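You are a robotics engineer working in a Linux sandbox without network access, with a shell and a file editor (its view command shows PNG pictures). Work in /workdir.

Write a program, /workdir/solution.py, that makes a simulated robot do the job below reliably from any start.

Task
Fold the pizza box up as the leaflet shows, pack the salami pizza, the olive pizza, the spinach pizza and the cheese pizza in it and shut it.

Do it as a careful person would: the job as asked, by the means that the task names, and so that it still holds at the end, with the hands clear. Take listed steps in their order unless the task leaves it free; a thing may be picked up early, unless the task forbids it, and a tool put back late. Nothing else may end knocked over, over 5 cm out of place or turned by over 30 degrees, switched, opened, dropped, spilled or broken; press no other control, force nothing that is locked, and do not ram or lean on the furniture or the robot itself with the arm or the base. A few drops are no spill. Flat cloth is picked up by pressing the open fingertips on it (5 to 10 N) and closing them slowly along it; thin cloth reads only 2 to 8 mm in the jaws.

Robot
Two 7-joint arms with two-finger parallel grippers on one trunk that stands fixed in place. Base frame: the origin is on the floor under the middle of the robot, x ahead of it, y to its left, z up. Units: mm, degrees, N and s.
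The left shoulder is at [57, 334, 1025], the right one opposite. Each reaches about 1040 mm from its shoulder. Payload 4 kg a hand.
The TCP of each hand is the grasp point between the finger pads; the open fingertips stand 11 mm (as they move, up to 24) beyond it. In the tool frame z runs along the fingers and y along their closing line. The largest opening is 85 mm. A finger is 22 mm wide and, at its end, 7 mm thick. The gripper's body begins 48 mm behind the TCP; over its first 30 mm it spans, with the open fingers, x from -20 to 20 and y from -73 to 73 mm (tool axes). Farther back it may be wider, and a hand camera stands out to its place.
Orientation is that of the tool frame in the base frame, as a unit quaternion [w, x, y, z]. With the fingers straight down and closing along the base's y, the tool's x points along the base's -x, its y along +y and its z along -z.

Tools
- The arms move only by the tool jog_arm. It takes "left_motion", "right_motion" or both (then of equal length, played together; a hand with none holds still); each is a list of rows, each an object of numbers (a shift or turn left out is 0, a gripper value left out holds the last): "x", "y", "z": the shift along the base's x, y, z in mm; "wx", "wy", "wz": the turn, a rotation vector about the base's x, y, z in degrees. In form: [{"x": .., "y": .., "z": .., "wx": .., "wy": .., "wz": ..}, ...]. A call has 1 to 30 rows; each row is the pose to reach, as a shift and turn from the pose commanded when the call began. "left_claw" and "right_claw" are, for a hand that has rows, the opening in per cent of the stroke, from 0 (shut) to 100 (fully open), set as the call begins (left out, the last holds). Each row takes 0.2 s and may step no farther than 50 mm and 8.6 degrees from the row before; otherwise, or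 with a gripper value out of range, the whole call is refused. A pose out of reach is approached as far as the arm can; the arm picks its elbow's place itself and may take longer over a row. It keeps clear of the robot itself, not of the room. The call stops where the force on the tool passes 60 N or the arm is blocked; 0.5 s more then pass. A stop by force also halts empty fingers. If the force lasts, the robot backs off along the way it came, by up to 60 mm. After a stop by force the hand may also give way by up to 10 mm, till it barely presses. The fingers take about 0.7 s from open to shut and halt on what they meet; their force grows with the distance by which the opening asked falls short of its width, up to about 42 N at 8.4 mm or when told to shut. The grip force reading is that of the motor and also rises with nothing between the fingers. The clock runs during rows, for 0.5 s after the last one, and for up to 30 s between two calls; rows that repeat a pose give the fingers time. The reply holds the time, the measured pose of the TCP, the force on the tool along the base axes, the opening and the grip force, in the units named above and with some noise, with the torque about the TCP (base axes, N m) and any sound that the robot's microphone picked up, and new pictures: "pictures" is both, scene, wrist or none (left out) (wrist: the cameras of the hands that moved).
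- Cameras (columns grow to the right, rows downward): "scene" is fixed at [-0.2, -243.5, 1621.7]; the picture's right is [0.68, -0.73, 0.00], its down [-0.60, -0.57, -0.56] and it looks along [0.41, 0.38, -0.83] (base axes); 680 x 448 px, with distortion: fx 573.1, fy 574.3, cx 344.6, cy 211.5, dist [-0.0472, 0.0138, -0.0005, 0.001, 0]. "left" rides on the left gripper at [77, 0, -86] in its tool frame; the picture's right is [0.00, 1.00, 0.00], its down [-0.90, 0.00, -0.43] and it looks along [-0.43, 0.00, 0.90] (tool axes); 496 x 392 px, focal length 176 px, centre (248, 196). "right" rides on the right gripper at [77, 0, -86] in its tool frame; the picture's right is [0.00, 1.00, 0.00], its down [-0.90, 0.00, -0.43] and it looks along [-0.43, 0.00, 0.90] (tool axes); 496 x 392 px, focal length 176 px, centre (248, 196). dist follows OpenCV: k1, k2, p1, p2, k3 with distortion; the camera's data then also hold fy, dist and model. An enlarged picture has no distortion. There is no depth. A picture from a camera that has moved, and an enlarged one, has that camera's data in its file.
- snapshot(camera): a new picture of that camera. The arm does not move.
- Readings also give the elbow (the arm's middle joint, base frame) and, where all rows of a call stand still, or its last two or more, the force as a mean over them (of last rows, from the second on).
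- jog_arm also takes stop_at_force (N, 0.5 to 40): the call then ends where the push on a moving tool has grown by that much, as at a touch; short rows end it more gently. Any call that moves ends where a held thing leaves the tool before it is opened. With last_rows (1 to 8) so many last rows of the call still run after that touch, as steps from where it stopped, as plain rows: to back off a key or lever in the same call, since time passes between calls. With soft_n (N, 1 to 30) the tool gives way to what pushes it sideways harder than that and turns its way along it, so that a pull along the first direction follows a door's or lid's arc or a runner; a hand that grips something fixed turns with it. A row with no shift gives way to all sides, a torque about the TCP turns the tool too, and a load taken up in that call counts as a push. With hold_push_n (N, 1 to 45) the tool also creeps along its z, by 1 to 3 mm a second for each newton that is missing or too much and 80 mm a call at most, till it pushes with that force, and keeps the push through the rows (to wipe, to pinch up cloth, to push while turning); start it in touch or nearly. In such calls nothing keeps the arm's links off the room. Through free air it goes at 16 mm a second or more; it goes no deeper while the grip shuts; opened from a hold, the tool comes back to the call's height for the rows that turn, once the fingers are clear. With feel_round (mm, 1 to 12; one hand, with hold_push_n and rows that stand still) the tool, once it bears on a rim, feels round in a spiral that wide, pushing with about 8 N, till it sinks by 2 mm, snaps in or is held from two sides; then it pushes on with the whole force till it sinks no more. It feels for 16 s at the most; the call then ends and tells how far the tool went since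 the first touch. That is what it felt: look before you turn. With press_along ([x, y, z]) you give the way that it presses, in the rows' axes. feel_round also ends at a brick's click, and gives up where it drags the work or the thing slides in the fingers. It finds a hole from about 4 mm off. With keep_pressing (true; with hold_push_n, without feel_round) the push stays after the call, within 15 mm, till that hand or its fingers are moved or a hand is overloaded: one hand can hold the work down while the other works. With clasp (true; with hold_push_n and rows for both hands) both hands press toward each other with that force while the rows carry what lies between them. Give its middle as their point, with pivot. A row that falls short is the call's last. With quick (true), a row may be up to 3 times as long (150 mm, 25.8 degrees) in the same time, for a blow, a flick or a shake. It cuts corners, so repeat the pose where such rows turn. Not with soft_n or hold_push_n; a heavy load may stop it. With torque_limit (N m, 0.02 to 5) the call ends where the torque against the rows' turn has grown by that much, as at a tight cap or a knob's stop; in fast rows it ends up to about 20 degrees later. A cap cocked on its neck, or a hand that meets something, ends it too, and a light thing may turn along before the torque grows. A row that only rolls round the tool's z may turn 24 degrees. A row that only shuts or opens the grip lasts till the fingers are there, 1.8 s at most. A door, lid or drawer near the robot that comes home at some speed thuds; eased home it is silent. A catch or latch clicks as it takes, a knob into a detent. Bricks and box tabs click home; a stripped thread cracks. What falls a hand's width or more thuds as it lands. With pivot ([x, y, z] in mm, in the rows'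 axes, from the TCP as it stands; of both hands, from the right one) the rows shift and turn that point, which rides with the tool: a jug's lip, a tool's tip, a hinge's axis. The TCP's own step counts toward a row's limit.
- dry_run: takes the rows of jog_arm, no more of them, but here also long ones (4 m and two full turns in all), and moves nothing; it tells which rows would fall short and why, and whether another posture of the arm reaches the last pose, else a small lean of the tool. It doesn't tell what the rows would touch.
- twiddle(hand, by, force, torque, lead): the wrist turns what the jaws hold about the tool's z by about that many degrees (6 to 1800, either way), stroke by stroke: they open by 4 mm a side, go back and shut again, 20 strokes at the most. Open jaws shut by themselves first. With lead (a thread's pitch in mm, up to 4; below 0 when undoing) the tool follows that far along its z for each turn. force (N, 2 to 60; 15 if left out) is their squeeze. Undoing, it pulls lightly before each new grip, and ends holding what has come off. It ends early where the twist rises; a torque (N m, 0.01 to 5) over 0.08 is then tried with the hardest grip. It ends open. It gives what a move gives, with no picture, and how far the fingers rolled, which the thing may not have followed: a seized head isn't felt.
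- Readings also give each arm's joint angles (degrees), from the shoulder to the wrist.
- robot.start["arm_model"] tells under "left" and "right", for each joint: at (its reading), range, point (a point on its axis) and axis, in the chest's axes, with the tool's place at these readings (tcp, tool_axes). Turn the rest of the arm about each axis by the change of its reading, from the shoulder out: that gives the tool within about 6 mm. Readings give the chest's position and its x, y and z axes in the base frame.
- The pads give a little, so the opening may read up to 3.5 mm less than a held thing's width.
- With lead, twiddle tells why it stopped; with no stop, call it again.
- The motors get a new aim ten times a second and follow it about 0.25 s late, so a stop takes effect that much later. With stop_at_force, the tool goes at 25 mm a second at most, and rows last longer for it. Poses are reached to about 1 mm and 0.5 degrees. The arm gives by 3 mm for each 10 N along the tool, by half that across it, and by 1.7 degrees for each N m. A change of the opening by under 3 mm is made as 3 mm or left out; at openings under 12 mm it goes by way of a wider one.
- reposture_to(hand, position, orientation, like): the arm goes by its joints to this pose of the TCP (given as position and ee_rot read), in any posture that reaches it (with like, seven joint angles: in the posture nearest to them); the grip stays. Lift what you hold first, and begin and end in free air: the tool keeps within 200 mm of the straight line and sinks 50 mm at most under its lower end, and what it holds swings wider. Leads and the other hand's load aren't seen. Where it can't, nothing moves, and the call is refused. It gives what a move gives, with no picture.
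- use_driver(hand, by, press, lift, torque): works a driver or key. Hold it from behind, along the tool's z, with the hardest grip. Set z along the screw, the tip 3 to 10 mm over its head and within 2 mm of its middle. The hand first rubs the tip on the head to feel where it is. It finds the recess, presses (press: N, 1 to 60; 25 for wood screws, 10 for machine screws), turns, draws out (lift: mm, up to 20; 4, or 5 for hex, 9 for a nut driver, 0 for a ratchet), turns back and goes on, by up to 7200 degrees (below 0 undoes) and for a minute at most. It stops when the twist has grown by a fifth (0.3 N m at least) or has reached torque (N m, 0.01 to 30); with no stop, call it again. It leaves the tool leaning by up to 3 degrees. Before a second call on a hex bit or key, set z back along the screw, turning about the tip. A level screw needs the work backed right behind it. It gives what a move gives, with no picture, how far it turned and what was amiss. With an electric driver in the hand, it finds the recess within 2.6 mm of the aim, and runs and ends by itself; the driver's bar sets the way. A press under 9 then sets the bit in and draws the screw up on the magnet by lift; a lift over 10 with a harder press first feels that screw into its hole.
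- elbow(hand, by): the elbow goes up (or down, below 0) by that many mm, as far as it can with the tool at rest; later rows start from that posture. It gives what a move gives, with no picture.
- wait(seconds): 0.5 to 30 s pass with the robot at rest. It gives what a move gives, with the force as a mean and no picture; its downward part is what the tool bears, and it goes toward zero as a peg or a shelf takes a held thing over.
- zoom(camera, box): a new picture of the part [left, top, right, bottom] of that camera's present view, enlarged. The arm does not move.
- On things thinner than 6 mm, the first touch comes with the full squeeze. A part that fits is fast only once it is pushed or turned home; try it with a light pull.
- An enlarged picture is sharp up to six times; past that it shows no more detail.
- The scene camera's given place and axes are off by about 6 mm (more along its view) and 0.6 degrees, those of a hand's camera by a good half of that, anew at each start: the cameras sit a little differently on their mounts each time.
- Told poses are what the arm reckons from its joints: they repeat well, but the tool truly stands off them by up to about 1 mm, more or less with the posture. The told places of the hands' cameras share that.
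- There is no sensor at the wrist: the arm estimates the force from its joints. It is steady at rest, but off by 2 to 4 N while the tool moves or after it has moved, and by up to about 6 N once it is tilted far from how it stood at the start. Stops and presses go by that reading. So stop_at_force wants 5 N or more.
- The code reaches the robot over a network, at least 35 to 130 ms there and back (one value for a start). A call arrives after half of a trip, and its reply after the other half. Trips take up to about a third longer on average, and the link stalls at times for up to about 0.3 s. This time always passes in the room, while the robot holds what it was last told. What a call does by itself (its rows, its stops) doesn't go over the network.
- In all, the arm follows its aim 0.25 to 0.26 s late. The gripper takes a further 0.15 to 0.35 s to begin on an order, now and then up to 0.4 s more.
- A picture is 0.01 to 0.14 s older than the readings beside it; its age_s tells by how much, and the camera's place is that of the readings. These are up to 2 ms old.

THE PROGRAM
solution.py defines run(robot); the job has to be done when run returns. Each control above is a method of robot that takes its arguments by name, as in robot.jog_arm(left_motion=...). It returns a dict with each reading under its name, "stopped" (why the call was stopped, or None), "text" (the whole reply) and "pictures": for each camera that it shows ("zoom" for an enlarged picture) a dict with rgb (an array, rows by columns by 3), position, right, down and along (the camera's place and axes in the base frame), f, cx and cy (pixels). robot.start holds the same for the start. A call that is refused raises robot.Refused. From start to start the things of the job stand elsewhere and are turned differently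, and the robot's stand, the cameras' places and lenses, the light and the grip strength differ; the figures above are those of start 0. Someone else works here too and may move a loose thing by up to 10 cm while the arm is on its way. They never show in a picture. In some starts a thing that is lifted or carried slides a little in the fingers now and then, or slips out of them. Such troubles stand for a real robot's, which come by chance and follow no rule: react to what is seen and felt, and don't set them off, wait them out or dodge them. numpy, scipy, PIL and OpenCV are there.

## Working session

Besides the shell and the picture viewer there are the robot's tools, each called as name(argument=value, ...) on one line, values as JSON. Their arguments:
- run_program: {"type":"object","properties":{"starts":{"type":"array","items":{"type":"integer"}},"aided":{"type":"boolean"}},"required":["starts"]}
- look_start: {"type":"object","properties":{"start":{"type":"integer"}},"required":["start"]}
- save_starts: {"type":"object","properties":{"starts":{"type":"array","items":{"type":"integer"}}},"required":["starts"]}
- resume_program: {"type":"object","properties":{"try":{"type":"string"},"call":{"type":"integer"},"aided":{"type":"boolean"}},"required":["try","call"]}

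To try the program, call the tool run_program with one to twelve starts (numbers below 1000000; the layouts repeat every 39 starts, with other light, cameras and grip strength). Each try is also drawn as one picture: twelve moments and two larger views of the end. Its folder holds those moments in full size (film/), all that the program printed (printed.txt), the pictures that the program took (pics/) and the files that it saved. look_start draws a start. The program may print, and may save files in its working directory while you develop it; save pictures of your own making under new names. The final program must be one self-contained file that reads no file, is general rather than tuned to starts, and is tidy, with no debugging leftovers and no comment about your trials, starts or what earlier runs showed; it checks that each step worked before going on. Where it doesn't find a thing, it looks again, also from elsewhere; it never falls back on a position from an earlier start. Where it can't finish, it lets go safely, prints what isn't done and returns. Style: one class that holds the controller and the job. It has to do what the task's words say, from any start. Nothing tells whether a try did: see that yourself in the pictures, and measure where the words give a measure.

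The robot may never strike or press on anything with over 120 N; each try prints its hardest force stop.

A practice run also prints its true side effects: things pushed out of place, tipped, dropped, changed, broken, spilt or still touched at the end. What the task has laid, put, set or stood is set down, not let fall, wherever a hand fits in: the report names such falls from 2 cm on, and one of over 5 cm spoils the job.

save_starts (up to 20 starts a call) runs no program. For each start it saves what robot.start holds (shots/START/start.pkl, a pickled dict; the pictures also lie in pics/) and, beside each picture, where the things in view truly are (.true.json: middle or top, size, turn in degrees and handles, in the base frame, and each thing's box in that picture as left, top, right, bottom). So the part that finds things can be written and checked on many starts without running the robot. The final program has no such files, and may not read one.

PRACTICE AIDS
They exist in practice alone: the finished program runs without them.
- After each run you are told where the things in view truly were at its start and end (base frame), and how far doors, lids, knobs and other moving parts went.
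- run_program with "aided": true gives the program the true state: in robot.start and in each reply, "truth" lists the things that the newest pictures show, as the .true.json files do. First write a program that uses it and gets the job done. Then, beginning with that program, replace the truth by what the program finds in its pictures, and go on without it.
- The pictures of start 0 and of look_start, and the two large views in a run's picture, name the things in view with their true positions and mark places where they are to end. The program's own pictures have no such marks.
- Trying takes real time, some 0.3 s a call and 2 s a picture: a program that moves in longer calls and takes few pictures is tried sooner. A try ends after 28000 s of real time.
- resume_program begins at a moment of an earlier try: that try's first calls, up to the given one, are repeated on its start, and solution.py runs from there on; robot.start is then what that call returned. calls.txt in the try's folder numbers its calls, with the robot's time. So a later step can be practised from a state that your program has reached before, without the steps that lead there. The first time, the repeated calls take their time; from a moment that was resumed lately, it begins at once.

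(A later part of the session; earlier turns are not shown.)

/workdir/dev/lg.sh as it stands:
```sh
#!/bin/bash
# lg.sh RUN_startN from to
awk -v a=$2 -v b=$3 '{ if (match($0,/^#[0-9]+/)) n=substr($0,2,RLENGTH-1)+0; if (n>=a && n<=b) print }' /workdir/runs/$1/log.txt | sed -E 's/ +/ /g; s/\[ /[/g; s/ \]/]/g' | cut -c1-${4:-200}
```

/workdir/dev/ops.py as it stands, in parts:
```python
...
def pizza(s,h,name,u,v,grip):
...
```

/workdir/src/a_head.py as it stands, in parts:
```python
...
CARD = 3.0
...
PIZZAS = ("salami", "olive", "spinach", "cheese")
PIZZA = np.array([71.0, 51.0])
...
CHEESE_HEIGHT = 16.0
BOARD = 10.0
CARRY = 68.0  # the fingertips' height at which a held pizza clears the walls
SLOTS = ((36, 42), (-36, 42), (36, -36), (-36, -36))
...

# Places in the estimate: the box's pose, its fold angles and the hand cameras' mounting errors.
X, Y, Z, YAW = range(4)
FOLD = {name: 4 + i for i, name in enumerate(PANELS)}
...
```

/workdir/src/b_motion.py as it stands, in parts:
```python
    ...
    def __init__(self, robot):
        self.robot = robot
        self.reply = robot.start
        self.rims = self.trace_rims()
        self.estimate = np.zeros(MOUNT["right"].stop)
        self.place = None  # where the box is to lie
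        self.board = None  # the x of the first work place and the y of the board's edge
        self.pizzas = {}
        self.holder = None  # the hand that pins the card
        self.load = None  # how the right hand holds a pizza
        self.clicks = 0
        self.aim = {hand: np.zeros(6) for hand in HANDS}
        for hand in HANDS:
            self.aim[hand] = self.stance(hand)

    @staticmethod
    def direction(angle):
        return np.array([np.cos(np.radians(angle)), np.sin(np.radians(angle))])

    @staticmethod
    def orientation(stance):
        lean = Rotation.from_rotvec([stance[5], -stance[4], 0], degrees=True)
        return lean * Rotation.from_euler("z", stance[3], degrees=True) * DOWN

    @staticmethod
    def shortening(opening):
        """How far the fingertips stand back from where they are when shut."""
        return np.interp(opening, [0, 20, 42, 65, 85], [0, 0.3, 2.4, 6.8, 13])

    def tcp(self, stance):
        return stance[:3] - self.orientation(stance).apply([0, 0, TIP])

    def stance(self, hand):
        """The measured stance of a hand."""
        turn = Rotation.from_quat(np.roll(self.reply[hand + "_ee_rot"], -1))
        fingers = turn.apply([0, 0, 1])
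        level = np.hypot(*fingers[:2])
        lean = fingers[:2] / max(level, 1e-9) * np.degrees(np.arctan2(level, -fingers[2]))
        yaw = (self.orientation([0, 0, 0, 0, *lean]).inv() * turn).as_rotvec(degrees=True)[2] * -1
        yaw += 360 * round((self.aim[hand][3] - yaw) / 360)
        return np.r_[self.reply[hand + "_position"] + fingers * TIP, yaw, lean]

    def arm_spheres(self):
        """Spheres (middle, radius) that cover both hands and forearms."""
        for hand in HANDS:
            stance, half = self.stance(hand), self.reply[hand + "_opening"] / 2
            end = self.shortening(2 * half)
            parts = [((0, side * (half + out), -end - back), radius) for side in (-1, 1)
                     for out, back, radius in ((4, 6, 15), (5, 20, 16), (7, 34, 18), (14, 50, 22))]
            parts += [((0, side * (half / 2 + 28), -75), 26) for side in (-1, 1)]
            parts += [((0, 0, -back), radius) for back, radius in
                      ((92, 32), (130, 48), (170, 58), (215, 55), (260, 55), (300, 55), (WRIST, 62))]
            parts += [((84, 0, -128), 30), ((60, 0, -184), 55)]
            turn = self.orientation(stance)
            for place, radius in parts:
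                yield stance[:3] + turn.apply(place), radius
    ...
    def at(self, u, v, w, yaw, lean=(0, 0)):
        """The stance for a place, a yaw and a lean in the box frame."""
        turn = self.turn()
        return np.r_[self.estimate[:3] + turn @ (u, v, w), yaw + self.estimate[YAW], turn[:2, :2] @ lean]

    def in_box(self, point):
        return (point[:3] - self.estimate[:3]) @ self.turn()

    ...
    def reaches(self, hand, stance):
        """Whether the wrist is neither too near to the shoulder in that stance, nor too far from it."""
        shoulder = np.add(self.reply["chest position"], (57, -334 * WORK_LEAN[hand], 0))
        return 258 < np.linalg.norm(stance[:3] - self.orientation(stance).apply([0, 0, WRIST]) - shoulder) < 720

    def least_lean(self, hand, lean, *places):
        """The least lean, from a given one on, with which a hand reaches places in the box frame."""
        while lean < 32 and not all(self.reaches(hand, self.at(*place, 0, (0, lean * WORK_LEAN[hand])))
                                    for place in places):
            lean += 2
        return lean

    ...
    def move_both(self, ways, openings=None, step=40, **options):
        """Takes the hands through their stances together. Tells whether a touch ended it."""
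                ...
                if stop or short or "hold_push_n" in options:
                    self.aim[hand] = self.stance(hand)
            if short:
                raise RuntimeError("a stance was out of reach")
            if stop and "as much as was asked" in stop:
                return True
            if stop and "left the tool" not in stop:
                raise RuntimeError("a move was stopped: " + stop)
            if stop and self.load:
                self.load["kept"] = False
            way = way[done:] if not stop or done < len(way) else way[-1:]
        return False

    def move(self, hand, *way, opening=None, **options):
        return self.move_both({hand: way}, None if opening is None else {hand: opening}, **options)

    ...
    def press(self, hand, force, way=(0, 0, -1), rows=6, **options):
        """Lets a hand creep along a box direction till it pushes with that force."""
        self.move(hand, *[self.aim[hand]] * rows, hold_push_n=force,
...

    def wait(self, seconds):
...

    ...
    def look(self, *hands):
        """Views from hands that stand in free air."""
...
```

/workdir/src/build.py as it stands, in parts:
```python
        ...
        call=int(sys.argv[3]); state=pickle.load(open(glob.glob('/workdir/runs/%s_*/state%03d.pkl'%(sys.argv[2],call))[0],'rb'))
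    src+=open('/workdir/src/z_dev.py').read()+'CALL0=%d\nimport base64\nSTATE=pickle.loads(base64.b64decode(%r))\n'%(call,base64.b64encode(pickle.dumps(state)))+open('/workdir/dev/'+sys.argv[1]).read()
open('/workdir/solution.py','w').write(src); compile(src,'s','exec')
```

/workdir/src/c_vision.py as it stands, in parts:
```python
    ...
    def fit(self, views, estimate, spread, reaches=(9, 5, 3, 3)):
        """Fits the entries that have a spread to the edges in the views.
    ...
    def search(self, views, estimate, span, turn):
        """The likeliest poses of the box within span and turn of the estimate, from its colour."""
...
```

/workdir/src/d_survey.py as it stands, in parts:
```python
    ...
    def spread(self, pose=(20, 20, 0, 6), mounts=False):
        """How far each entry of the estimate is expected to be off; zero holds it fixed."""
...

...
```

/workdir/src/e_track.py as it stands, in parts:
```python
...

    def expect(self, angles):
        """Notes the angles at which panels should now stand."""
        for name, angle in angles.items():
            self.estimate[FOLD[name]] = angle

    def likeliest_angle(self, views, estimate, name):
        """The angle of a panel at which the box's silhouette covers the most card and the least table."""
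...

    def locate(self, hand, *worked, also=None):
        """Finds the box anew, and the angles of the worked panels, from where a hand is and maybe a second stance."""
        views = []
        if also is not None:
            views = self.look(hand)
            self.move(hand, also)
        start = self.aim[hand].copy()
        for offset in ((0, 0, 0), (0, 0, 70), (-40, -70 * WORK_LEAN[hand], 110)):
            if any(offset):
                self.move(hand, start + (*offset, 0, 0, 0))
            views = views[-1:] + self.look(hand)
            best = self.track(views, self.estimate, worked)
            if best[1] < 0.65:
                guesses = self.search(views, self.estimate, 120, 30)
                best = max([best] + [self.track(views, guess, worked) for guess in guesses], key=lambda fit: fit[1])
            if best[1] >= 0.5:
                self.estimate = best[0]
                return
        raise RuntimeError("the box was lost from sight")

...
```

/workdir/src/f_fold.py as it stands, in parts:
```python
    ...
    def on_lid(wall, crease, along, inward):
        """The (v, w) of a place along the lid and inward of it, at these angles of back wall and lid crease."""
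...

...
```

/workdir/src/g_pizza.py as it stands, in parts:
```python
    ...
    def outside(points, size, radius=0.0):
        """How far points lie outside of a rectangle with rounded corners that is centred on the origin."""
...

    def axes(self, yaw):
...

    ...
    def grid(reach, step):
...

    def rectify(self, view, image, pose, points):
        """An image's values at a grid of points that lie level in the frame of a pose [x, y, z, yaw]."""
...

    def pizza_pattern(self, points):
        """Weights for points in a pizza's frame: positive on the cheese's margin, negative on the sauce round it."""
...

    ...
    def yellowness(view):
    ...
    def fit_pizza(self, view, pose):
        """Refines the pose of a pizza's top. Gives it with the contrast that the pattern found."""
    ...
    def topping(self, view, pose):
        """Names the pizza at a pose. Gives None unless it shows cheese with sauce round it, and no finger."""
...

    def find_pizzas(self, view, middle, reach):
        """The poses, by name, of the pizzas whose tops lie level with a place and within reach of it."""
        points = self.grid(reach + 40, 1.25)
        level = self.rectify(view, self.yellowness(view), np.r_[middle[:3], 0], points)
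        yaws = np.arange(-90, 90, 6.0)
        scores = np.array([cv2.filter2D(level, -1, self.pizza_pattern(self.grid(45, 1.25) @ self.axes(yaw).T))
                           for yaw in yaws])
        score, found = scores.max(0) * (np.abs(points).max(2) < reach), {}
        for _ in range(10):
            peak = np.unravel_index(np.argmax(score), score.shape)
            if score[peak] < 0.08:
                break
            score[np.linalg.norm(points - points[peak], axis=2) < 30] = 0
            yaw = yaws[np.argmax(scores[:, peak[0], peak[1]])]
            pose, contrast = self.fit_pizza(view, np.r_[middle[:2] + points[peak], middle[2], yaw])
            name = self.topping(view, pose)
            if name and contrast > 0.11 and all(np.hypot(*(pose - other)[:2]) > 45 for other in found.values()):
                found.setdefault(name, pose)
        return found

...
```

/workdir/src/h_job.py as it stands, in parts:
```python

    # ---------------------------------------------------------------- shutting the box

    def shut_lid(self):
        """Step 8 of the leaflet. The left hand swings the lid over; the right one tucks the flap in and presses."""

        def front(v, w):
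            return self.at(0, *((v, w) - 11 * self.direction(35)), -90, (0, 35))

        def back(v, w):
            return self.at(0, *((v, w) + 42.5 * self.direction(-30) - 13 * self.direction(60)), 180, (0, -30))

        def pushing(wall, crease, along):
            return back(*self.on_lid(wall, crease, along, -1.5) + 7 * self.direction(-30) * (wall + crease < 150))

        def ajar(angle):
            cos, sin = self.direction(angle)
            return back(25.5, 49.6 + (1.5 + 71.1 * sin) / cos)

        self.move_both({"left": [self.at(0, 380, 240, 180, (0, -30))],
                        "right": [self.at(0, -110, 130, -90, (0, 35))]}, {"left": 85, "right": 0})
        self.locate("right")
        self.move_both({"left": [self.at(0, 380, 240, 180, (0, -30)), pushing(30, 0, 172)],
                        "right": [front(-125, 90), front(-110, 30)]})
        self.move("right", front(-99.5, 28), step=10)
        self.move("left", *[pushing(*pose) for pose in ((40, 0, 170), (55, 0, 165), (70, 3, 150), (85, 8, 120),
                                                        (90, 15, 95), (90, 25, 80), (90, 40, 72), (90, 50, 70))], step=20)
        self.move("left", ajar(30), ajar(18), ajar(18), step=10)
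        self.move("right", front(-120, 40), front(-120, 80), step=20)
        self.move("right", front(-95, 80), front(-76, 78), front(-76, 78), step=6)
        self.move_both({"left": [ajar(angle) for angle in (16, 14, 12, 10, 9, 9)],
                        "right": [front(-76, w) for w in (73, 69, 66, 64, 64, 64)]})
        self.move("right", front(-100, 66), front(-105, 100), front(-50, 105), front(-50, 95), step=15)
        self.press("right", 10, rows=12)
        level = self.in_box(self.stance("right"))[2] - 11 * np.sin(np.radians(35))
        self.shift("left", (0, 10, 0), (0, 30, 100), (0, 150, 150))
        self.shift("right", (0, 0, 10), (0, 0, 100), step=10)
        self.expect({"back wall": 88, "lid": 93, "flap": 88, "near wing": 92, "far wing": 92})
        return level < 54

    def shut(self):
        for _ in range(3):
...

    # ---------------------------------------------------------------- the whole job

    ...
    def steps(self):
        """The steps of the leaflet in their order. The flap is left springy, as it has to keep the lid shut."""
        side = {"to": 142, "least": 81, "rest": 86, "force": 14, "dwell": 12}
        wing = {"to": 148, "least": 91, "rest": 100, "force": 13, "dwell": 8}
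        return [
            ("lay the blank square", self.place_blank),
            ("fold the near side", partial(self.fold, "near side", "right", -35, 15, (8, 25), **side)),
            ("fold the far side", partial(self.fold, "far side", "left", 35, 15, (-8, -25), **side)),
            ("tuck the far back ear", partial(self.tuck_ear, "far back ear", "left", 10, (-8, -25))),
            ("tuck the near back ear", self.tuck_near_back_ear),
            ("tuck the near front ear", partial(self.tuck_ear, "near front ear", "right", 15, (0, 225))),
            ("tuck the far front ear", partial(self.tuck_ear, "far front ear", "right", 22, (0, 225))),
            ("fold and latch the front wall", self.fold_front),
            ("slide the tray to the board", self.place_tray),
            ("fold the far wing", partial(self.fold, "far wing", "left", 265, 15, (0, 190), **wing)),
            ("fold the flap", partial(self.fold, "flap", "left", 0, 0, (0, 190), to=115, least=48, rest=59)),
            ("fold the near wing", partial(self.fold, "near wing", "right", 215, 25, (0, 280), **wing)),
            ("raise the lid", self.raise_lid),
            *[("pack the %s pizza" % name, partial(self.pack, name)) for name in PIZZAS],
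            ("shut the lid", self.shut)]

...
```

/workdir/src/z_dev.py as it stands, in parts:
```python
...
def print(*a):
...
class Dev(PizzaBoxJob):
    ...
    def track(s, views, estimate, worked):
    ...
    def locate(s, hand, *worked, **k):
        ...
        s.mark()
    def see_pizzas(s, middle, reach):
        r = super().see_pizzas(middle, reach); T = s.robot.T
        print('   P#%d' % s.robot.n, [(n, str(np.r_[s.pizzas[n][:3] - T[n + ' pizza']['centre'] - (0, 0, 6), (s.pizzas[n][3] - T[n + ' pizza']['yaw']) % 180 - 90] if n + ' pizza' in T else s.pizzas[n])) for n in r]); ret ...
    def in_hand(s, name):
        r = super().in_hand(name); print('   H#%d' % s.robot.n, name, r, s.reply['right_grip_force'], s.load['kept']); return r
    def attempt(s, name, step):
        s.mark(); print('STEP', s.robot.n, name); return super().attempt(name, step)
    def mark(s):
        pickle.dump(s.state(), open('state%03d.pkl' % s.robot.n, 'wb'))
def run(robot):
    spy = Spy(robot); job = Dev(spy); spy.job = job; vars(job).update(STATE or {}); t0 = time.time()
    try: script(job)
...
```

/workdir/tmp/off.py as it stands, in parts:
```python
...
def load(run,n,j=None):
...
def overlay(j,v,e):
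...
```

View /workdir/runs/042_start30/film.png

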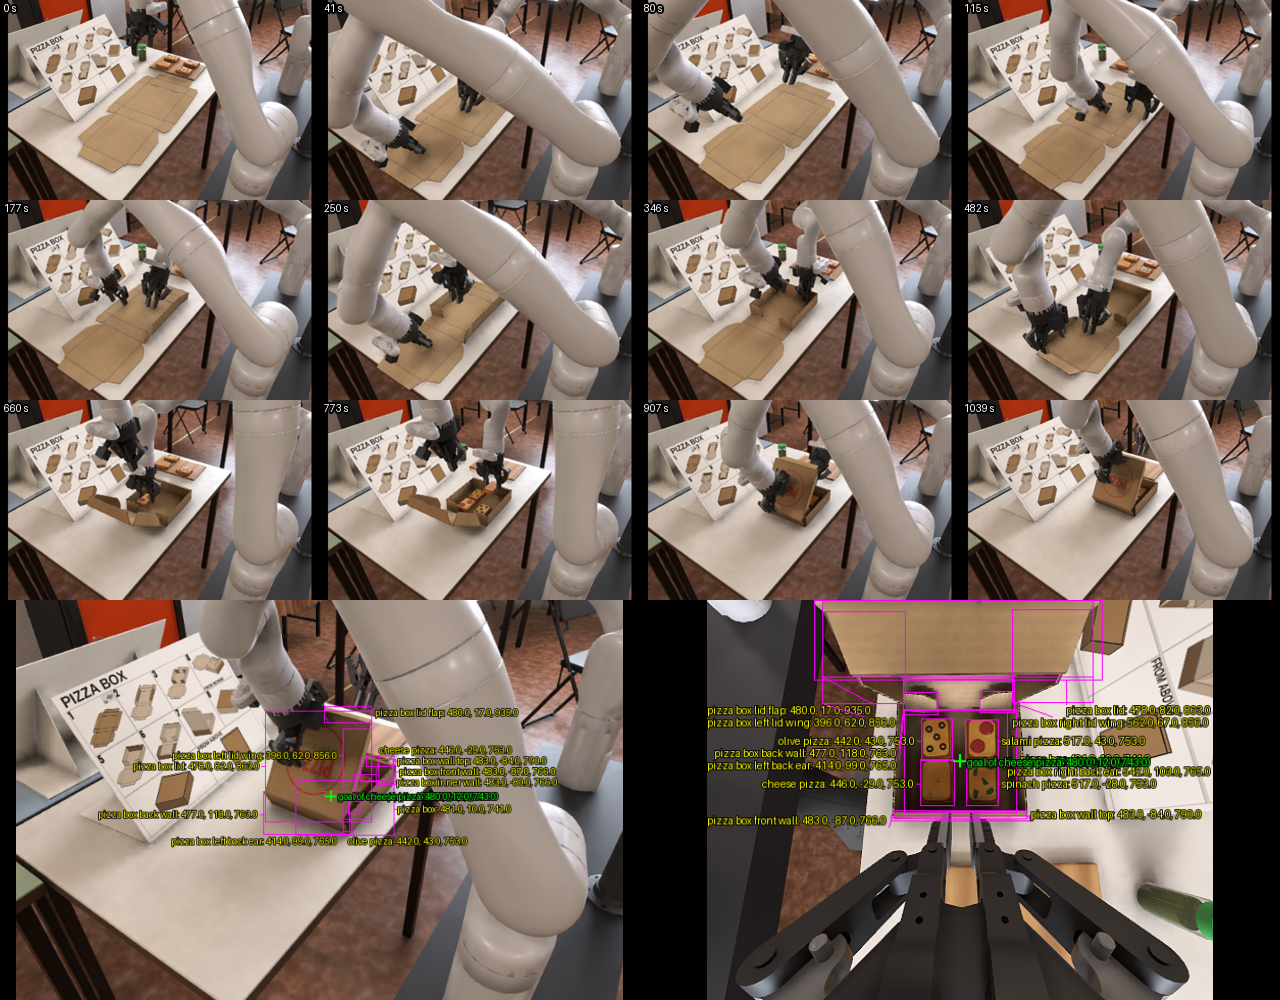

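```bash
cd /workdir
ls runs/042_start9/v4[67]*.pkl runs/042_start27/v{49,50}*.pkl | tr '\n' ' '
cat > tmp/t8.py <<'E'
import sys; sys.path.insert(0,'/workdir/tmp')
from off import *
ims=[]
for run,ns in (('042_start27',(492,495,498,501)),('042_start9',(468,471,474,477))):
    row=[]
    for n in ns:
        j,v,rec=load(run,n)
        e=j.estimate
        sp=j.spread()
        f,err,share=j.fit([v],e,sp)
        print(run,n,f[:4]-e[:4],err[:4],round(share,2),j.likeliest_angle([v],e,'lid'))
        row.append(overlay(j,v,e)[:300,50:450])
    ims.append(np.hstack(row))
cv2.imwrite('/workdir/tmp/a.png',np.vstack(ims))
E
python3 tmp/t8.py
```

```text
runs/042_start27/v492.pkl runs/042_start27/v495.pkl runs/042_start27/v498.pkl runs/042_start27/v501.pkl runs/042_start9/v468.pkl runs/042_start9/v471.pkl runs/042_start9/v474.pkl runs/042_start9/v477.pkl 042_start27 492 [0.6 0.8 0.  0.4] [0.2 0.1 0.  0.1] 0.86 93.0
042_start27 495 [-0.2 -0.5  0.   0.5] [0.2 0.1 0.  0.1] 0.94 93.0
042_start27 498 [ 0.2 -0.9  0.   0.2] [0.2 0.2 0.  0.2] 0.88 93.0
042_start27 501 [ 0.2 -0.5  0.   0.2] [0.3 0.1 0.  0.1] 0.92 93.0
042_start9 468 [ 1.1 -1.5  0.  -0.2] [0.1 0.1 0.  0.1] 0.82 93.0
042_start9 471 [ 0.4 -0.7  0.  -0.1] [0.1 0.1 0.  0.1] 0.83 48.0
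042_start9 474 [ 0.4 -1.3  0.  -0.2] [0.2 0.2 0.  0.1] 0.79 36.0
042_start9 477 [ 1.  -1.3  0.  -0.1] [0.2 0.2 0.  0.2] 0.99 93.0
```

View /workdir/tmp/a.png

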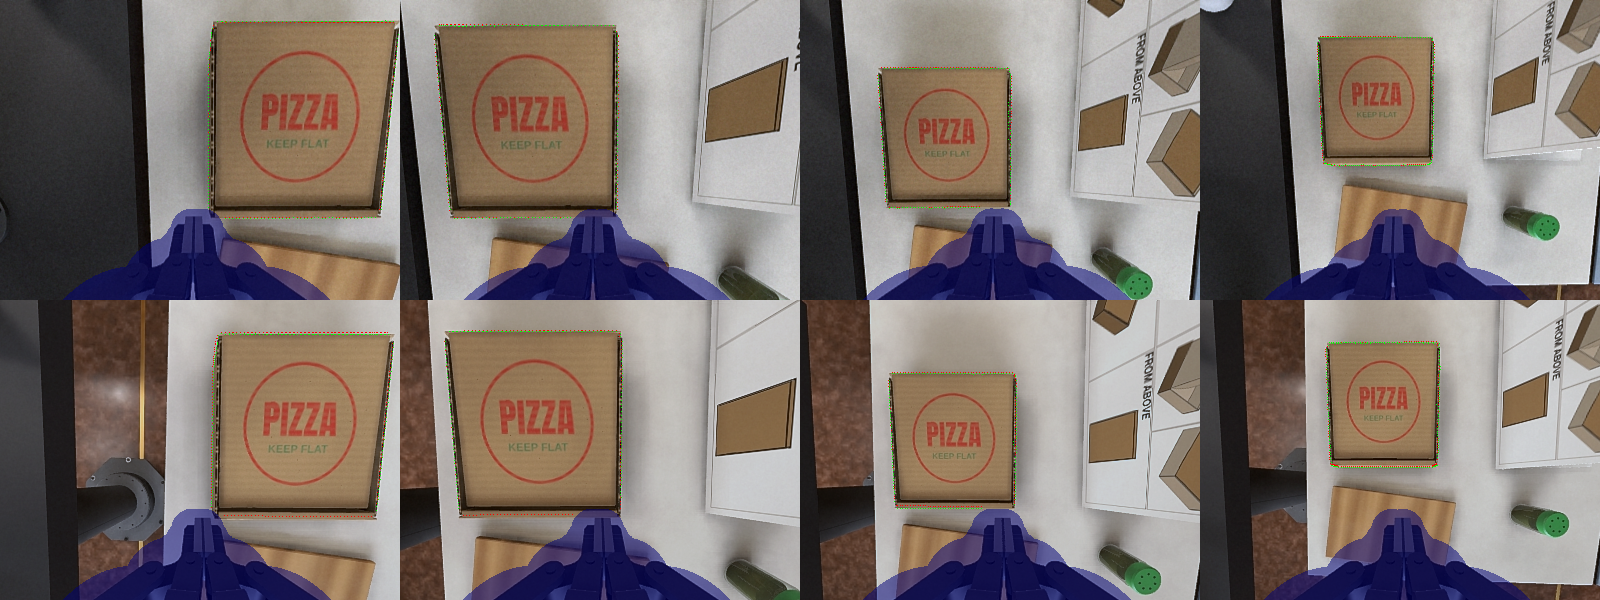

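```bash
cd /workdir && dev/lg.sh 042_start30 569 637 170 | sed -E 's/(cheese|spinach|olive|salami) pizza \[[^]]*\] y[-0-9.]+ t[0-9]+ ?//g' | grep -v "^ T: *$" | cut -c1-170 | head -52; python3 - <<'E'
import json,glob,collections
c=collections.Counter()
for f in glob.glob('/workdir/shots/*/pics/*.true.json'):
    d=json.load(open(f)); d=d if isinstance(d,list) else d.get('things',d)
    for t in d:
        if not t['name'].startswith('pizza box'): c[t['name']]+=1
print(c)
E
for s in 9 27 30 35; do grep -A12 -h "bend_over" runs/042_start$s/log.txt | grep -o "[NF]lid_wing=[0-9]*" | tr '\n' ' '; echo; done
```

```text
#570 901s shut_lid L [2.1 326.3 82. 180.1 0.4 -31.2] F[-2.5 -2.2 -1.7] o85.2 g0 R [0.1 -119.4 23.5 -89.9 -0.1 35.] F[0.3 1.4 -1.] o0.0 g27 
#571 902s shut_lid R [0.3 -108.3 21.8 -89.9 -0.1 35.] F[0.7 0.8 -1.1] o0.0 g26 
#572 907s shut_lid L [6.6 88.1 80.4 180. 1. -33.] F[-1.9 13.4 23.6] o84.8 g0 
 T: pizza bo
#573 909s shut_lid L [9.8 65.5 73.1 180. 1.4 -33.9] F[-5.6 19.4 43.5] o80.0 g0 
 T: pizza bo
#574 910s shut_lid R [-0.1 -129.3 73.8 -89.8 -0. 34.9] F[0.9 -0. -1.1] o0.0 g26 
 T: pizza bo
#575 913s shut_lid R [0.1 -84.9 71.1 -89.9 -0.1 35.] F[2.1 1.6 -1.7] o0.0 g26 
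 T: pizza bo
#576 914s shut_lid L [4.3 59.3 43.7 180. 0.7 -32.3] F[-2.6 2.9 8.7] o85.5 g1 R [-0.6 -85.1 58.1 -89.8 -0.1 35.] F[2.1 1.3 0.] o0.0 g26 
 T: Fback_ear=109 Nback_ear=107
#577 917s shut_lid R [-0.6 -58.7 89.4 -89.9 -0.1 35.] F[0.7 2.6 0.7] o0.0 g26 
 T: back_wall=67 lid_flap=80 Fback_ear=102 Nback_ear=101 Nlid_wing=105
#578 920s shut_lid R [0.5 -58.9 54.9 -89.6 0.2 35.6] F[-0.1 1.8 8.] o0.0 g26 
 T: Fback_ear=106 Nback_ear=105 Fside=92 Flid_wing=104
#579 923s shut_lid L [2.7 207.5 187.7 180.1 0.4 -31.2] F[0. -2.7 -0.8] o85.2 g0 
 T: Flid_wing=105 Nlid_wing=106 Nside=91
#580 926s shut_lid R [-0.3 -59.2 150.5 -89.8 -0. 34.9] F[1.5 1.4 0.6] o0.0 g26 
 T: lid=51 Flid_wing=101 Nlid_wing=103
#582 932s shut R [-110.2 -90.3 115.9 -90.6 -0. 19.3] F[0.4 1.5 1.3] o0.0 g26 
 T: Nback_ear=95
#585 936s shut R [68.7 -89.7 120.2 -89.9 -0. 20.2] F[1.4 1.1 0.] o0.0 g26 
 T: Fback_ear=93
#588 941s shut R [71. -90.9 189.7 -90. -0.1 19.6] F[2. 2. -0.4] o0.0 g26 
#591 946s shut R [27.7 -159.1 229.5 -89.9 0. 20.3] F[0.2 1.7 -0.3] o0.0 g26 
 T: back_wall=51
 E#593 R [0.0, 0.27, 0.0, 0.0, 0.0, 0.0, 0.0, 0.0, 0.0, 0.0, 0.0, 0.0] [lid 93] [479.1 79.4 739.9 1.8] err [1.1 61.4 -0.1 -0.2] far side 90(92), back wall 88(51), lid 93(
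Could not shut the lid: the box was lost from sight.
#595 952s draw_back L [2.1 207.7 187.2 180.1 0.4 -31.2] F[-0. -1.5 -0.5] o85.2 g0 
#596 954s draw_back R [27.7 -158.5 229.4 -89.8 -0.1 20.2] F[0.3 1.8 -0.4] o14.0 g0 
#598 957s take_postures L [-52.7 209.8 320. 180.1 0.4 -31.2] F[0.2 -0.9 0.6] o85.2 g0 
#599 959s take_postures R [-64.3 -155.8 320.4 -89.9 0.1 20.] F[-1.3 1.3 0.2] o84.8 g0 
#603 976s shut_lid L [0.4 380. 240.2 180. 0.5 -30.] F[-2.1 -0. -0.9] o85.2 g0 R [-1.6 -109.8 130.3 -90. -0.4 35.] F[1.6 2. -1.9] o0.0 g28 
#606 980s shut_lid R [0.8 -110.9 199.6 -90. -0.1 34.9] F[1.2 2.6 -0.9] o0.0 g28 
#609 985s shut_lid R [-41.5 -178.2 240.7 -89.9 0.4 35.1] F[0.2 1.9 -2.7] o0.0 g28 
 E#611 R [0.0, 0.0, 0.0, 0.0, 0.0, 0.0, 0.0, 0.0, 0.0, 0.0, 0.0, 0.0] [479.1 79.4 739.9 1.8] err [1.1 61.4 -0.1 -0.2] far side 90(92), back wall 88(51), lid 93(51), near 
Could not shut the lid: the box was lost from sight.
#613 990s draw_back L [0.3 380. 240.2 180. 0.5 -30.] F[-2. 0.4 -0.7] o85.2 g0 
#614 992s draw_back R [-42. -177.8 240.4 -90.1 0.3 35.1] F[-0.4 1.5 -2.6] o14.0 g0 
#616 994s take_postures L [-48.1 381.5 320.2 180.1 0.5 -30.] F[1.1 -0.9 -1.2] o85.2 g0 
#617 996s take_postures R [-64.5 -177.2 320.2 -90.1 0.2 35.1] F[1.3 2. -0.2] o85.2 g0 
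#621 1012s shut_lid L [0.2 379.5 240.7 179.9 0.2 -30.] F[0.4 -3.9 -1.2] o85.2 g0 R [-1. -110. 130.5 -90. 0. 34.9] F[0.6 3.1 0.] o0.0 g28 
#624 1016s shut_lid R [0.8 -110.3 199.4 -90.1 0.1 34.9] F[0.7 1.5 -1.3] o0.0 g28 
#627 1020s shut_lid R [-42.2 -179. 240.1 -89.8 0.1 35.3] F[1.7 2.9 -1.9] o0.0 g28 
 E#629 R [0.0, 0.0, 0.0, 0.0, 0.0, 0.0, 0.0, 0.0, 0.0, 0.57, 0.58, 0.58] [477.5 16.6 739.9 2.] err [-0.5 -1.4 -0.1 -0.] far side 90(92), back wall 88(51), lid 93(51), nea
#630 1025s shut_lid L [-0.2 323.3 74.7 180.2 0.1 -30.2] F[-1.3 -1.3 -0.9] o85.2 g0 R [-0.2 -118.6 23.8 -90.2 0.3 35.] F[1. 1.4 0.] o0.0 g28 
#631 1026s shut_lid R [-0.2 -108. 21.6 -90.2 0.2 34.9] F[0.3 0.5 -0.2] o0.0 g27 
#632 1031s shut_lid L [4. 84.3 77.6 179.8 0.8 -32.6] F[-4.8 15.3 32.3] o84.0 g0 
 T: pizza bo
#633 1032s shut_lid L [8.4 65.7 76.6 179.9 1. -34.1] F[-0.5 8.3 4.2] o83.2 g0 stopped in row 6 (left hand): the force on the tool passed its limit at 66 N (the readings a
 T: pizza bo
Counter({'salami pizza': 117, 'olive pizza': 117, 'spinach pizza': 117, 'cheese pizza': 117, 'serving board': 93, 'green shaker lid': 81, 'leaflet': 78, 'oregano shaker': 69})
Flid_wing=139 Flid_wing=164 Flid_wing=167 Flid_wing=99 Nlid_wing=140 Nlid_wing=172 Nlid_wing=103 
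Flid_wing=138 Flid_wing=168 Flid_wing=169 Flid_wing=101 Nlid_wing=138 Nlid_wing=169 Nlid_wing=171 Nlid_wing=102 
Flid_wing=141 Flid_wing=167 Flid_wing=169 Flid_wing=101 Nlid_wing=140 Nlid_wing=172 Nlid_wing=103 
Flid_wing=141 Flid_wing=161 Flid_wing=162 Flid_wing=96 Nlid_wing=139 Nlid_wing=172 Nlid_wing=103 
```

```bash
cd /workdir && cp -r src tmp/src042 && python3 - <<'E'
import re
def sub(path, old, new, count=1):
    s=open(path).read(); assert old in s, (path, old[:60]); open(path,'w').write(s.replace(old,new,count))
p='src/g_pizza.py'; s=open(p).read()
head=s[:s.index('    def find_pizzas(')]
new='''    @staticmethod
    def apart(one, other):
        return np.hypot(*np.subtract(one[:2], other[:2]))

    def find_pizzas(self, view, middle, reach):
        """The names and poses of the pizzas whose tops lie level with a place and within reach of it."""
        points = self.grid(reach + 40, 1.25)
        level = self.rectify(view, self.yellowness(view), np.r_[middle[:3], 0], points)
        yaws = np.arange(-90, 90, 6.0)
        scores = np.array([cv2.filter2D(level, -1, self.pizza_pattern(self.grid(45, 1.25) @ self.axes(yaw).T))
                           for yaw in yaws])
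        score, found = scores.max(0) * (np.abs(points).max(2) < reach), []
        for _ in range(10):
            peak = np.unravel_index(np.argmax(score), score.shape)
            if score[peak] < 0.08:
                break
            score[np.linalg.norm(points - points[peak], axis=2) < 30] = 0
            yaw = yaws[np.argmax(scores[:, peak[0], peak[1]])]
            pose, contrast = self.fit_pizza(view, np.r_[middle[:2] + points[peak], middle[2], yaw])
            name = self.topping(view, pose)
            if name and contrast > 0.11 and all(self.apart(pose, other) > 45 for _, other in found):
                found.append((name, pose))
        return found

    def inside(self, pose):
        return np.abs(self.in_box(pose)[:2]).max() < 75

    def see_pizzas(self, middle, reach):
        """Looks round a place with the right hand. Notes where pizzas lie, and gives their names and poses."""
        view, seen = self.look("right")[0], []
        points = self.grid(50, 2.5)
        around = np.abs(self.outside(points, PIZZA) - 9) < 4
        for name, pose in self.find_pizzas(view, middle, reach):
            on_table = np.mean(self.rectify(view, view["kind"], pose, points)[around] < -0.5) > 0.68
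            top = self.estimate[Z] + CHEESE_HEIGHT + (CARD if self.inside(pose) else 0 if on_table else BOARD)
            ray = pose[:3] - view["position"]
            pose = self.fit_pizza(view, pose + np.r_[ray * (top - pose[2]) / ray[2], 0])[0]
            self.pizzas = [other for other in self.pizzas if self.apart(pose, other) > 45] + [pose]
            seen.append((name, pose))
        return seen

    def see_again(self, pose, reach):
        """The pose of the pizza that lay at a pose, or None if it is no longer there."""
        return next((seen for _, seen in self.see_pizzas(pose, reach) if self.apart(seen, pose) < 25), None)

    # ---------------------------------------------------------------- packing

    def over(self, place, w, yaw, lean=0):
        """The stance at a height over a place, with the fingers leaning toward the camera's side."""
        return np.r_[place[:2], self.estimate[Z] + w, yaw, -lean * self.direction(yaw)]

    def lean_over(self, place, yaw, lean=0):
        """The lean, near a given one, with which the right hand can work at a place."""
        for change in sorted(range(-16, 17, 2), key=abs):
            if all(self.reaches("right", self.over(place, w, yaw, lean + change)) for w in (5, CARRY)):
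                return lean + change
        raise RuntimeError("a place was out of reach")

    def new_in_box(self):
        """The poses of the pizzas that lie in the box besides those already packed."""
        self.move("right", self.at(0, -40, 150, -90, (0, self.least_lean("right", 0, (0, -40, 150)))), opening=0)
        self.pizzas = []
        return [pose for _, pose in self.see_pizzas(self.at(0, 0, CARD + CHEESE_HEIGHT, 0), 130) if self.inside(pose)
                and all(self.apart(self.in_box(pose), slot) > 20 for slot in SLOTS[:self.packed])]

    def seek(self, name):
        """Looks for a pizza over the board and round it. Gives its pose."""
        board = np.array([self.board[X] + 45, self.board[Y] - 95, self.estimate[Z] + BOARD + CHEESE_HEIGHT])
        for offset in ((25, 0), (25, 90), (-45, -20), (90, -20)):
            place = board + (*offset, 0)
            self.move("right", np.r_[self.aim["right"][:2], self.estimate[Z] + 170, self.aim["right"][3:]],
                      self.over(place, 170, 0))
            self.pizzas = []
            loose = [pizza for pizza in self.see_pizzas(place - (25, 0, 0), 220) if not self.inside(pizza[1])]
            loose.sort(key=lambda pizza: pizza[0] != name)
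            if loose and (loose[0][0] == name or len(loose) + self.packed == len(PIZZAS)):
                return loose[0][1]
        raise RuntimeError("the %s pizza was not found" % name)

    def finger_room(self, pose, endwise):
        """The gap to the other pizzas and the box's walls when the fingers just pass a pizza's sides, or its ends."""
        pad = self.grid(0.5, 0.1).reshape(-1, 2) * (22, 8) + (0, PIZZA[1 - endwise] / 2 + 4)
        points = pose[:2] + np.r_[pad, -pad] @ self.axes(pose[3] + 90 * endwise)
        walls = np.abs(self.outside((points - self.estimate[:2]) @ self.turn()[:2, :2], np.array([183, 186]))) - 7
        return min([walls.min()] + [self.outside((points - other[:2]) @ self.axes(other[3]).T, PIZZA).min()
                                    for other in self.pizzas if self.apart(pose, other) > 30])

    def pick(self, pose):
        """Grips a pizza lightly, by its ends if its sides are hemmed in. Tells how, or None if it was missed."""
        for _ in range(4):
            rooms = [self.finger_room(pose, endwise) for endwise in (0, 1)]
            endwise = int(rooms[0] < 6 and rooms[1] > rooms[0])
            yaw = (pose[3] - 90 * endwise + 135) % 180 - 135
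            lean, width = self.lean_over(pose, yaw), PIZZA[1 - endwise]
            level = pose[2] - self.estimate[Z] - CHEESE_HEIGHT
            for w, reach, leeway in ((CARRY, 110, 7), (level + 26, 50, 3)):
                self.move("right", self.over(pose, w, yaw, lean), opening=width + np.clip(rooms[endwise], 6, 14))
                before, pose = pose, self.see_again(pose, reach)
                if pose is None or np.linalg.norm(pose[:3] - before[:3]) > leeway:
                    break
            else:
                break
            self.move("right", self.over(before, CARRY, yaw, lean))
            if pose is None:
                return None
        else:
            return None
        yaw += (pose[3] - 90 * endwise - yaw + 90) % 180 - 90
        grasp = self.over(pose, level + 6 - self.shortening(width), yaw, lean)
        self.move("right", grasp + (0, 0, 20, 0, 0, 0))
        if self.move("right", grasp, step=4, stop_at_force=6) and self.aim["right"][2] > grasp[2] + 3:
            self.move("right", self.over(pose, CARRY, yaw, lean))
            return None
        self.move("right", *[grasp] * 4, opening=width - 6)
        self.load = {"pose": pose, "grasp": grasp, "level": level, "width": width, "lean": lean}
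        return "ends" if endwise else "sides"

    def release(self):
        width, self.load = self.load["width"], None
        self.move("right", *[self.aim["right"]] * 3, opening=width + 7)
        self.shift("right", (0, 0, 25), (0, 0, CARRY))

    def make_room(self):
        """Sets a pizza that is held by its ends a little aside, so that the fingers fit beside it."""
        pose, grasp = self.load["pose"], self.load["grasp"]
        shifts = [np.r_[shift, 0, 0] for shift in self.grid(16, 4.0).reshape(-1, 2) @ self.axes(pose[3])]
        shift = max(shifts, key=lambda shift: min(self.finger_room(pose + shift, 0), 12)
                    + min(self.finger_room(pose + shift, 1), 6) - np.linalg.norm(shift) / 10)
        self.move("right", *[grasp + (*shift[:2] * share, rise, 0, 0, 0)
                             for share, rise in ((0, 4), (1, 4), (1, 0), (1, 0))], step=6)

    def in_hand(self):
        """Where the held pizza's middle is from the fingertips, or None if the hand has lost it."""
        grasp, view = self.load["grasp"], self.look("right")[0]
        turn = self.orientation(self.aim["right"]) * self.orientation(grasp).inv()
        expected = self.aim["right"][:3] + turn.apply(self.load["pose"][:3] - grasp[:3])
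        found = self.find_pizzas(view, expected, 20)
        if found or self.reply["right_grip_force"] > 0.8:
            return (found[0][1] if found else expected)[:2] - self.aim["right"][:2]
        return None

    def set_in_box(self):
        """Carries the held pizza to the next free place in the box and sets it down, unless it is lost on the way."""

        def above(u, v):
            place, yaw = self.at(u, v, 0, 0), self.estimate[YAW] - 90
            return self.over(place, CARRY, yaw, self.lean_over(place, yaw, self.load["lean"]))

        u, v = SLOTS[self.packed]
        drop = CARRY + self.estimate[Z] + self.load["level"] - self.load["grasp"][2] - CARD
        self.shift("right", (0, 0, 10), (0, 0, CARRY - self.load["level"] - 3))
        if self.in_hand() is None:
            return False
        for _ in range(3):
            self.move("right", above(u, abs(v)), step=30)
            self.locate("right")
            self.move("right", above(u, v), step=30)
            offset = self.in_hand()
            if offset is None:
                return False
            high = self.aim["right"] - (*offset, 0, 0, 0, 0)
            low = high - (0, 0, drop, 0, 0, 0)
            self.move("right", high, low + (0, 0, 24, 0, 0, 0), step=20)
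            if self.in_hand() is None:
                return False
            if not self.move("right", low, low, step=4, stop_at_force=7) or self.aim["right"][2] < low[2] + 14:
                return True
            self.move("right", high, step=20)
        raise RuntimeError("the pizza found no room in the box")

    def pack(self, name):
        """Brings a pizza into the box. One that slipped from the hand is taken up again and set down."""
        set_down = False
        for _ in range(8):
            new = self.new_in_box()
            if set_down and any(self.apart(self.in_box(pose), SLOTS[self.packed]) < 12 for pose in new):
                self.packed += 1
                return
            grip = self.pick(new[0] if new else self.seek(name))
            set_down = grip == "sides" and self.set_in_box()
            if grip == "ends":
                self.make_room()
            if grip:
                self.release()
        raise RuntimeError("the %s pizza could not be packed" % name)
'''
open(p,'w').write(head+new)
sub('src/a_head.py','        self.pizzas = {}\n','        self.pizzas = []  # the poses of the pizzas that were seen lately\n        self.packed = 0\n')
sub('src/b_motion.py','''            if stop and self.load:
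                self.load["kept"] = False
''','')
# locate with alternative states
sub('src/e_track.py','''    def locate(self, hand, *worked, also=None):
        """Finds the box anew, and the angles of the worked panels, from where a hand is and maybe a second stance."""
        views = []
''','''    def locate(self, hand, *worked, also=None, shapes=()):
        """Finds the box anew, and the angles of the worked panels, from where a hand is and maybe a second stance.

        Shapes are sets of angles that the box may have taken instead of the expected ones.
        """
        views, guesses = [], [self.estimate] + [self.shaped(angles) for angles in shapes]
''')
sub('src/e_track.py','''            best = self.track(views, self.estimate, worked)
            if best[1] < 0.65:
                guesses = self.search(views, self.estimate, 120, 30)
                best = max([best] + [self.track(views, guess, worked) for guess in guesses], key=lambda fit: fit[1])
            if best[1] >= 0.5:
                self.estimate = best[0]
                return
''','''            fits = [self.track(views, guess, worked) for guess in guesses]
            if max(worth for _, worth in fits) < 0.65:
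                fits += [self.track(views, found, worked)
                         for guess in guesses for found in self.search(views, guess, 120, 30)]
            estimate, worth = max(fits, key=lambda fit: fit[1])
            if worth >= 0.5:
                self.estimate = estimate
                return
''')
sub('src/e_track.py','''    def expect(self, angles):
        """Notes the angles at which panels should now stand."""
        for name, angle in angles.items():
            self.estimate[FOLD[name]] = angle
''','''    def shaped(self, angles):
        """The estimate with some panels at other angles."""
        estimate = self.estimate.copy()
        estimate[[FOLD[name] for name in angles]] = list(angles.values())
        return estimate

    def expect(self, angles):
        """Notes the angles at which panels should now stand."""
        self.estimate = self.shaped(angles)
''')
p='src/h_job.py'; s=open(p).read()
tail=s[s.index('    # ---------------------------------------------------------------- the whole job'):]
new='''
    # ---------------------------------------------------------------- shutting the box

    def shut_lid(self):
        """Step 8 of the leaflet. Tells whether the lid went all the way down.

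        The open left hand swings the lid over with one finger and keeps the back wall upright with the other.
        The right hand first backs the box, then tucks the flap in and presses the lid home.
        """

        def front(v, w):
            return self.at(0, *((v, w) - 11 * self.direction(35)), -90, (0, 35))

        def back(place, finger, lean):
            tips = place + finger * 42.5 * self.direction(-lean)
            return self.at(0, *(tips - 13 * self.direction(90 - lean)), 180, (0, -lean))

        def pushing(wall, crease, along, lean):
            return back(self.on_lid(wall, crease, along, -4), 1, lean)

        def ajar(angle):
            return back(np.array([95.5, 44]), -1, angle + 4.5)

        self.move_both({"left": [self.at(0, 380, 270, 180, (0, -30))],
                        "right": [self.at(0, -110, 130, -90, (0, 35))]}, {"left": 85, "right": 0})
        self.locate("right", shapes=LID_SHAPES)
        self.move_both({"left": [self.at(0, 380, 270, 180, (0, -30)), pushing(30, 0, 172, 30)],
                        "right": [front(-125, 90), front(-110, 30)]})
        self.move("right", front(-99.5, 28), step=10)
        self.move("left", *[pushing(*pose) for pose in ((40, 0, 170, 33), (55, 0, 165, 40), (70, 4, 140, 50),
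                                                        (80, 15, 105, 58))], ajar(56), step=20)
        self.move("left", *map(ajar, (50, 44, 38, 33, 28, 24, 21, 18, 18)))
        self.move("right", front(-120, 40), front(-120, 80), step=20)
        self.move("right", front(-97, 77), front(-81, 72), front(-81, 72), step=6)
        tuck = ((16.5, -80.5, 68), (15, -80.5, 66), (13, -80.5, 64.5), (11, -81.5, 64.5), (9, -83, 64.5),
                (7, -85, 64.5), (6, -88, 64.5), (6, -100, 66))
        self.move_both({"left": [ajar(angle) for angle, _, _ in tuck], "right": [front(v, w) for _, v, w in tuck]})
        self.move("right", front(-105, 95), front(-50, 100), front(-50, 88), step=15)
        self.press("right", 10, rows=20)
        level = self.in_box(self.stance("right"))[2] - 11 * np.sin(np.radians(35))
        self.shift("left", (0, 5, 10), (0, 30, 100), (0, 180, 230))
        self.shift("right", (0, 0, 10), (0, 0, 100), step=10)
        return level < 54

    def lid_is_down(self):
        """Looks across the box from its near side: a lid that stood open would hide the table beyond its rim."""
        self.move("right", self.at(-110, -90, 150, -90, (0, 20)))
        self.locate("right", shapes=LID_SHAPES)
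        view, strip = self.look("right")[0], self.grid(1, 0.1)
        rim = self.estimate[:4] + (0, 0, 50, 0)
        return all(np.mean(self.rectify(view, view["kind"], rim, middle + strip * size) > 0.5) < 0.4
                   for middle, size in (((102, -60), (3, 20)), ((0, 112), (60, 5))))

    def shut(self):
        for _ in range(3):
            pressed = self.shut_lid()
            self.wait(5)
            if self.lid_is_down() and pressed:
                return
        raise RuntimeError("the lid would not stay shut")

'''
open(p,'w').write(new+tail)
sub(p,'''wing = {"to": 148, "least": 91, "rest": 100, "force": 13, "dwell": 8}''','''wing = {"to": 148, "least": 85, "rest": 94, "force": 13, "dwell": 3}''')
sub('src/a_head.py','''
# Places in the estimate''','''LID_SHAPES = [{"back wall": wall, "lid": lid, "flap": flap}  # shut, and the ways in which it springs open
              for wall, lid, flap in ((88, 93, 86), (88, 48, 65), (50, 48, 65))]

# Places in the estimate''')
p='src/z_dev.py'; s=open(p).read()
a=s.index('    def see_pizzas'); b=s.index('    def attempt')
s=s[:a]+'''    def see_pizzas(s, middle, reach):
        r = super().see_pizzas(middle, reach); T = [t for n, t in s.robot.T.items() if n.endswith(' pizza')]; out = []
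        for n, p in r:
            t = min(T, key=lambda t: s.apart(p, t['centre'])) if T else None
            out.append('%s%s %s' % (n, '(!%s)' % t['name'] if t and t['name'] != n + ' pizza' else '', np.r_[p[:3] - t['centre'] - (0, 0, 6), (p[3] - t['yaw']) % 180 - 90] if t else p))
        print('   P#%d' % s.robot.n, '; '.join(out)); return r
    def in_hand(s):
        r = super().in_hand(); print('   H#%d' % s.robot.n, r, s.reply['right_grip_force']); return r
    def lid_is_down(s):
        r = super().lid_is_down(); print('   LID', r); return r
'''+s[b:]
open(p,'w').write(s)
E
cat > dev/s4.py <<'E'
def script(j):
    j.pizzas=[]; j.packed=4
    S=j.steps; j.steps=lambda:S()[17:]
    j.run()
E
sed -i 's/glob.glob(.\/workdir\/runs\/%s_\*\/state/glob.glob('"'"'\/workdir\/runs\/%s*\/state/' src/build.py; python3 src/build.py s4.py 042_start30 504 && grep -n "state%03d" src/build.py | head -2
cat > tmp/t9.py <<'E'
import sys; sys.path.insert(0,'/workdir/tmp')
from off import *
for run,ns in (('042_start27',(492,501)),('042_start9',(468,477,498)),('042_start35',(572,)),('042_start30',(524,557,584,536,563,605))):
    for n in ns:
        try: j,v,rec=load(run,n)
        except Exception as e: print(run,n,'none'); continue
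        if n==605: j.estimate[1]=18
        fits=[j.track([v],j.shaped(a),()) for a in LID_SHAPES]
        e=max(fits,key=lambda f:f[1])[0]; rim=e[:4]+(0,0,50,0); strip=j.grid(1,.1); j.estimate=e
        T=rec['T']
        print(run,n,[round(f[1],2) for f in fits],e[:2]-T['pizza box']['centre'][:2],round(T['pizza box back wall']['now']),round(T['pizza box lid']['now']),[round(float(np.mean(j.rectify(v,v['kind'],rim,m+strip*s)>.5)),2) for m,s in (((102,-60),(3,20)),((0,112),(60,5)))])
E
python3 tmp/t9.py
```

```text
10:        call=int(sys.argv[3]); state=pickle.load(open(glob.glob('/workdir/runs/%s*/state%03d.pkl'%(sys.argv[2],call))[0],'rb'))Traceback (most recent call last):
  File "<stdin>", line 193, in <module>
  File "<stdin>", line 3, in sub
AssertionError: ('src/a_head.py', '        self.pizzas = {}\n')
Traceback (most recent call last):
  File "/workdir/tmp/t9.py", line 8, in <module>
    fits=[j.track([v],j.shaped(a),()) for a in LID_SHAPES]
                                               ^^^^^^^^^^
NameError: name 'LID_SHAPES' is not defined
```

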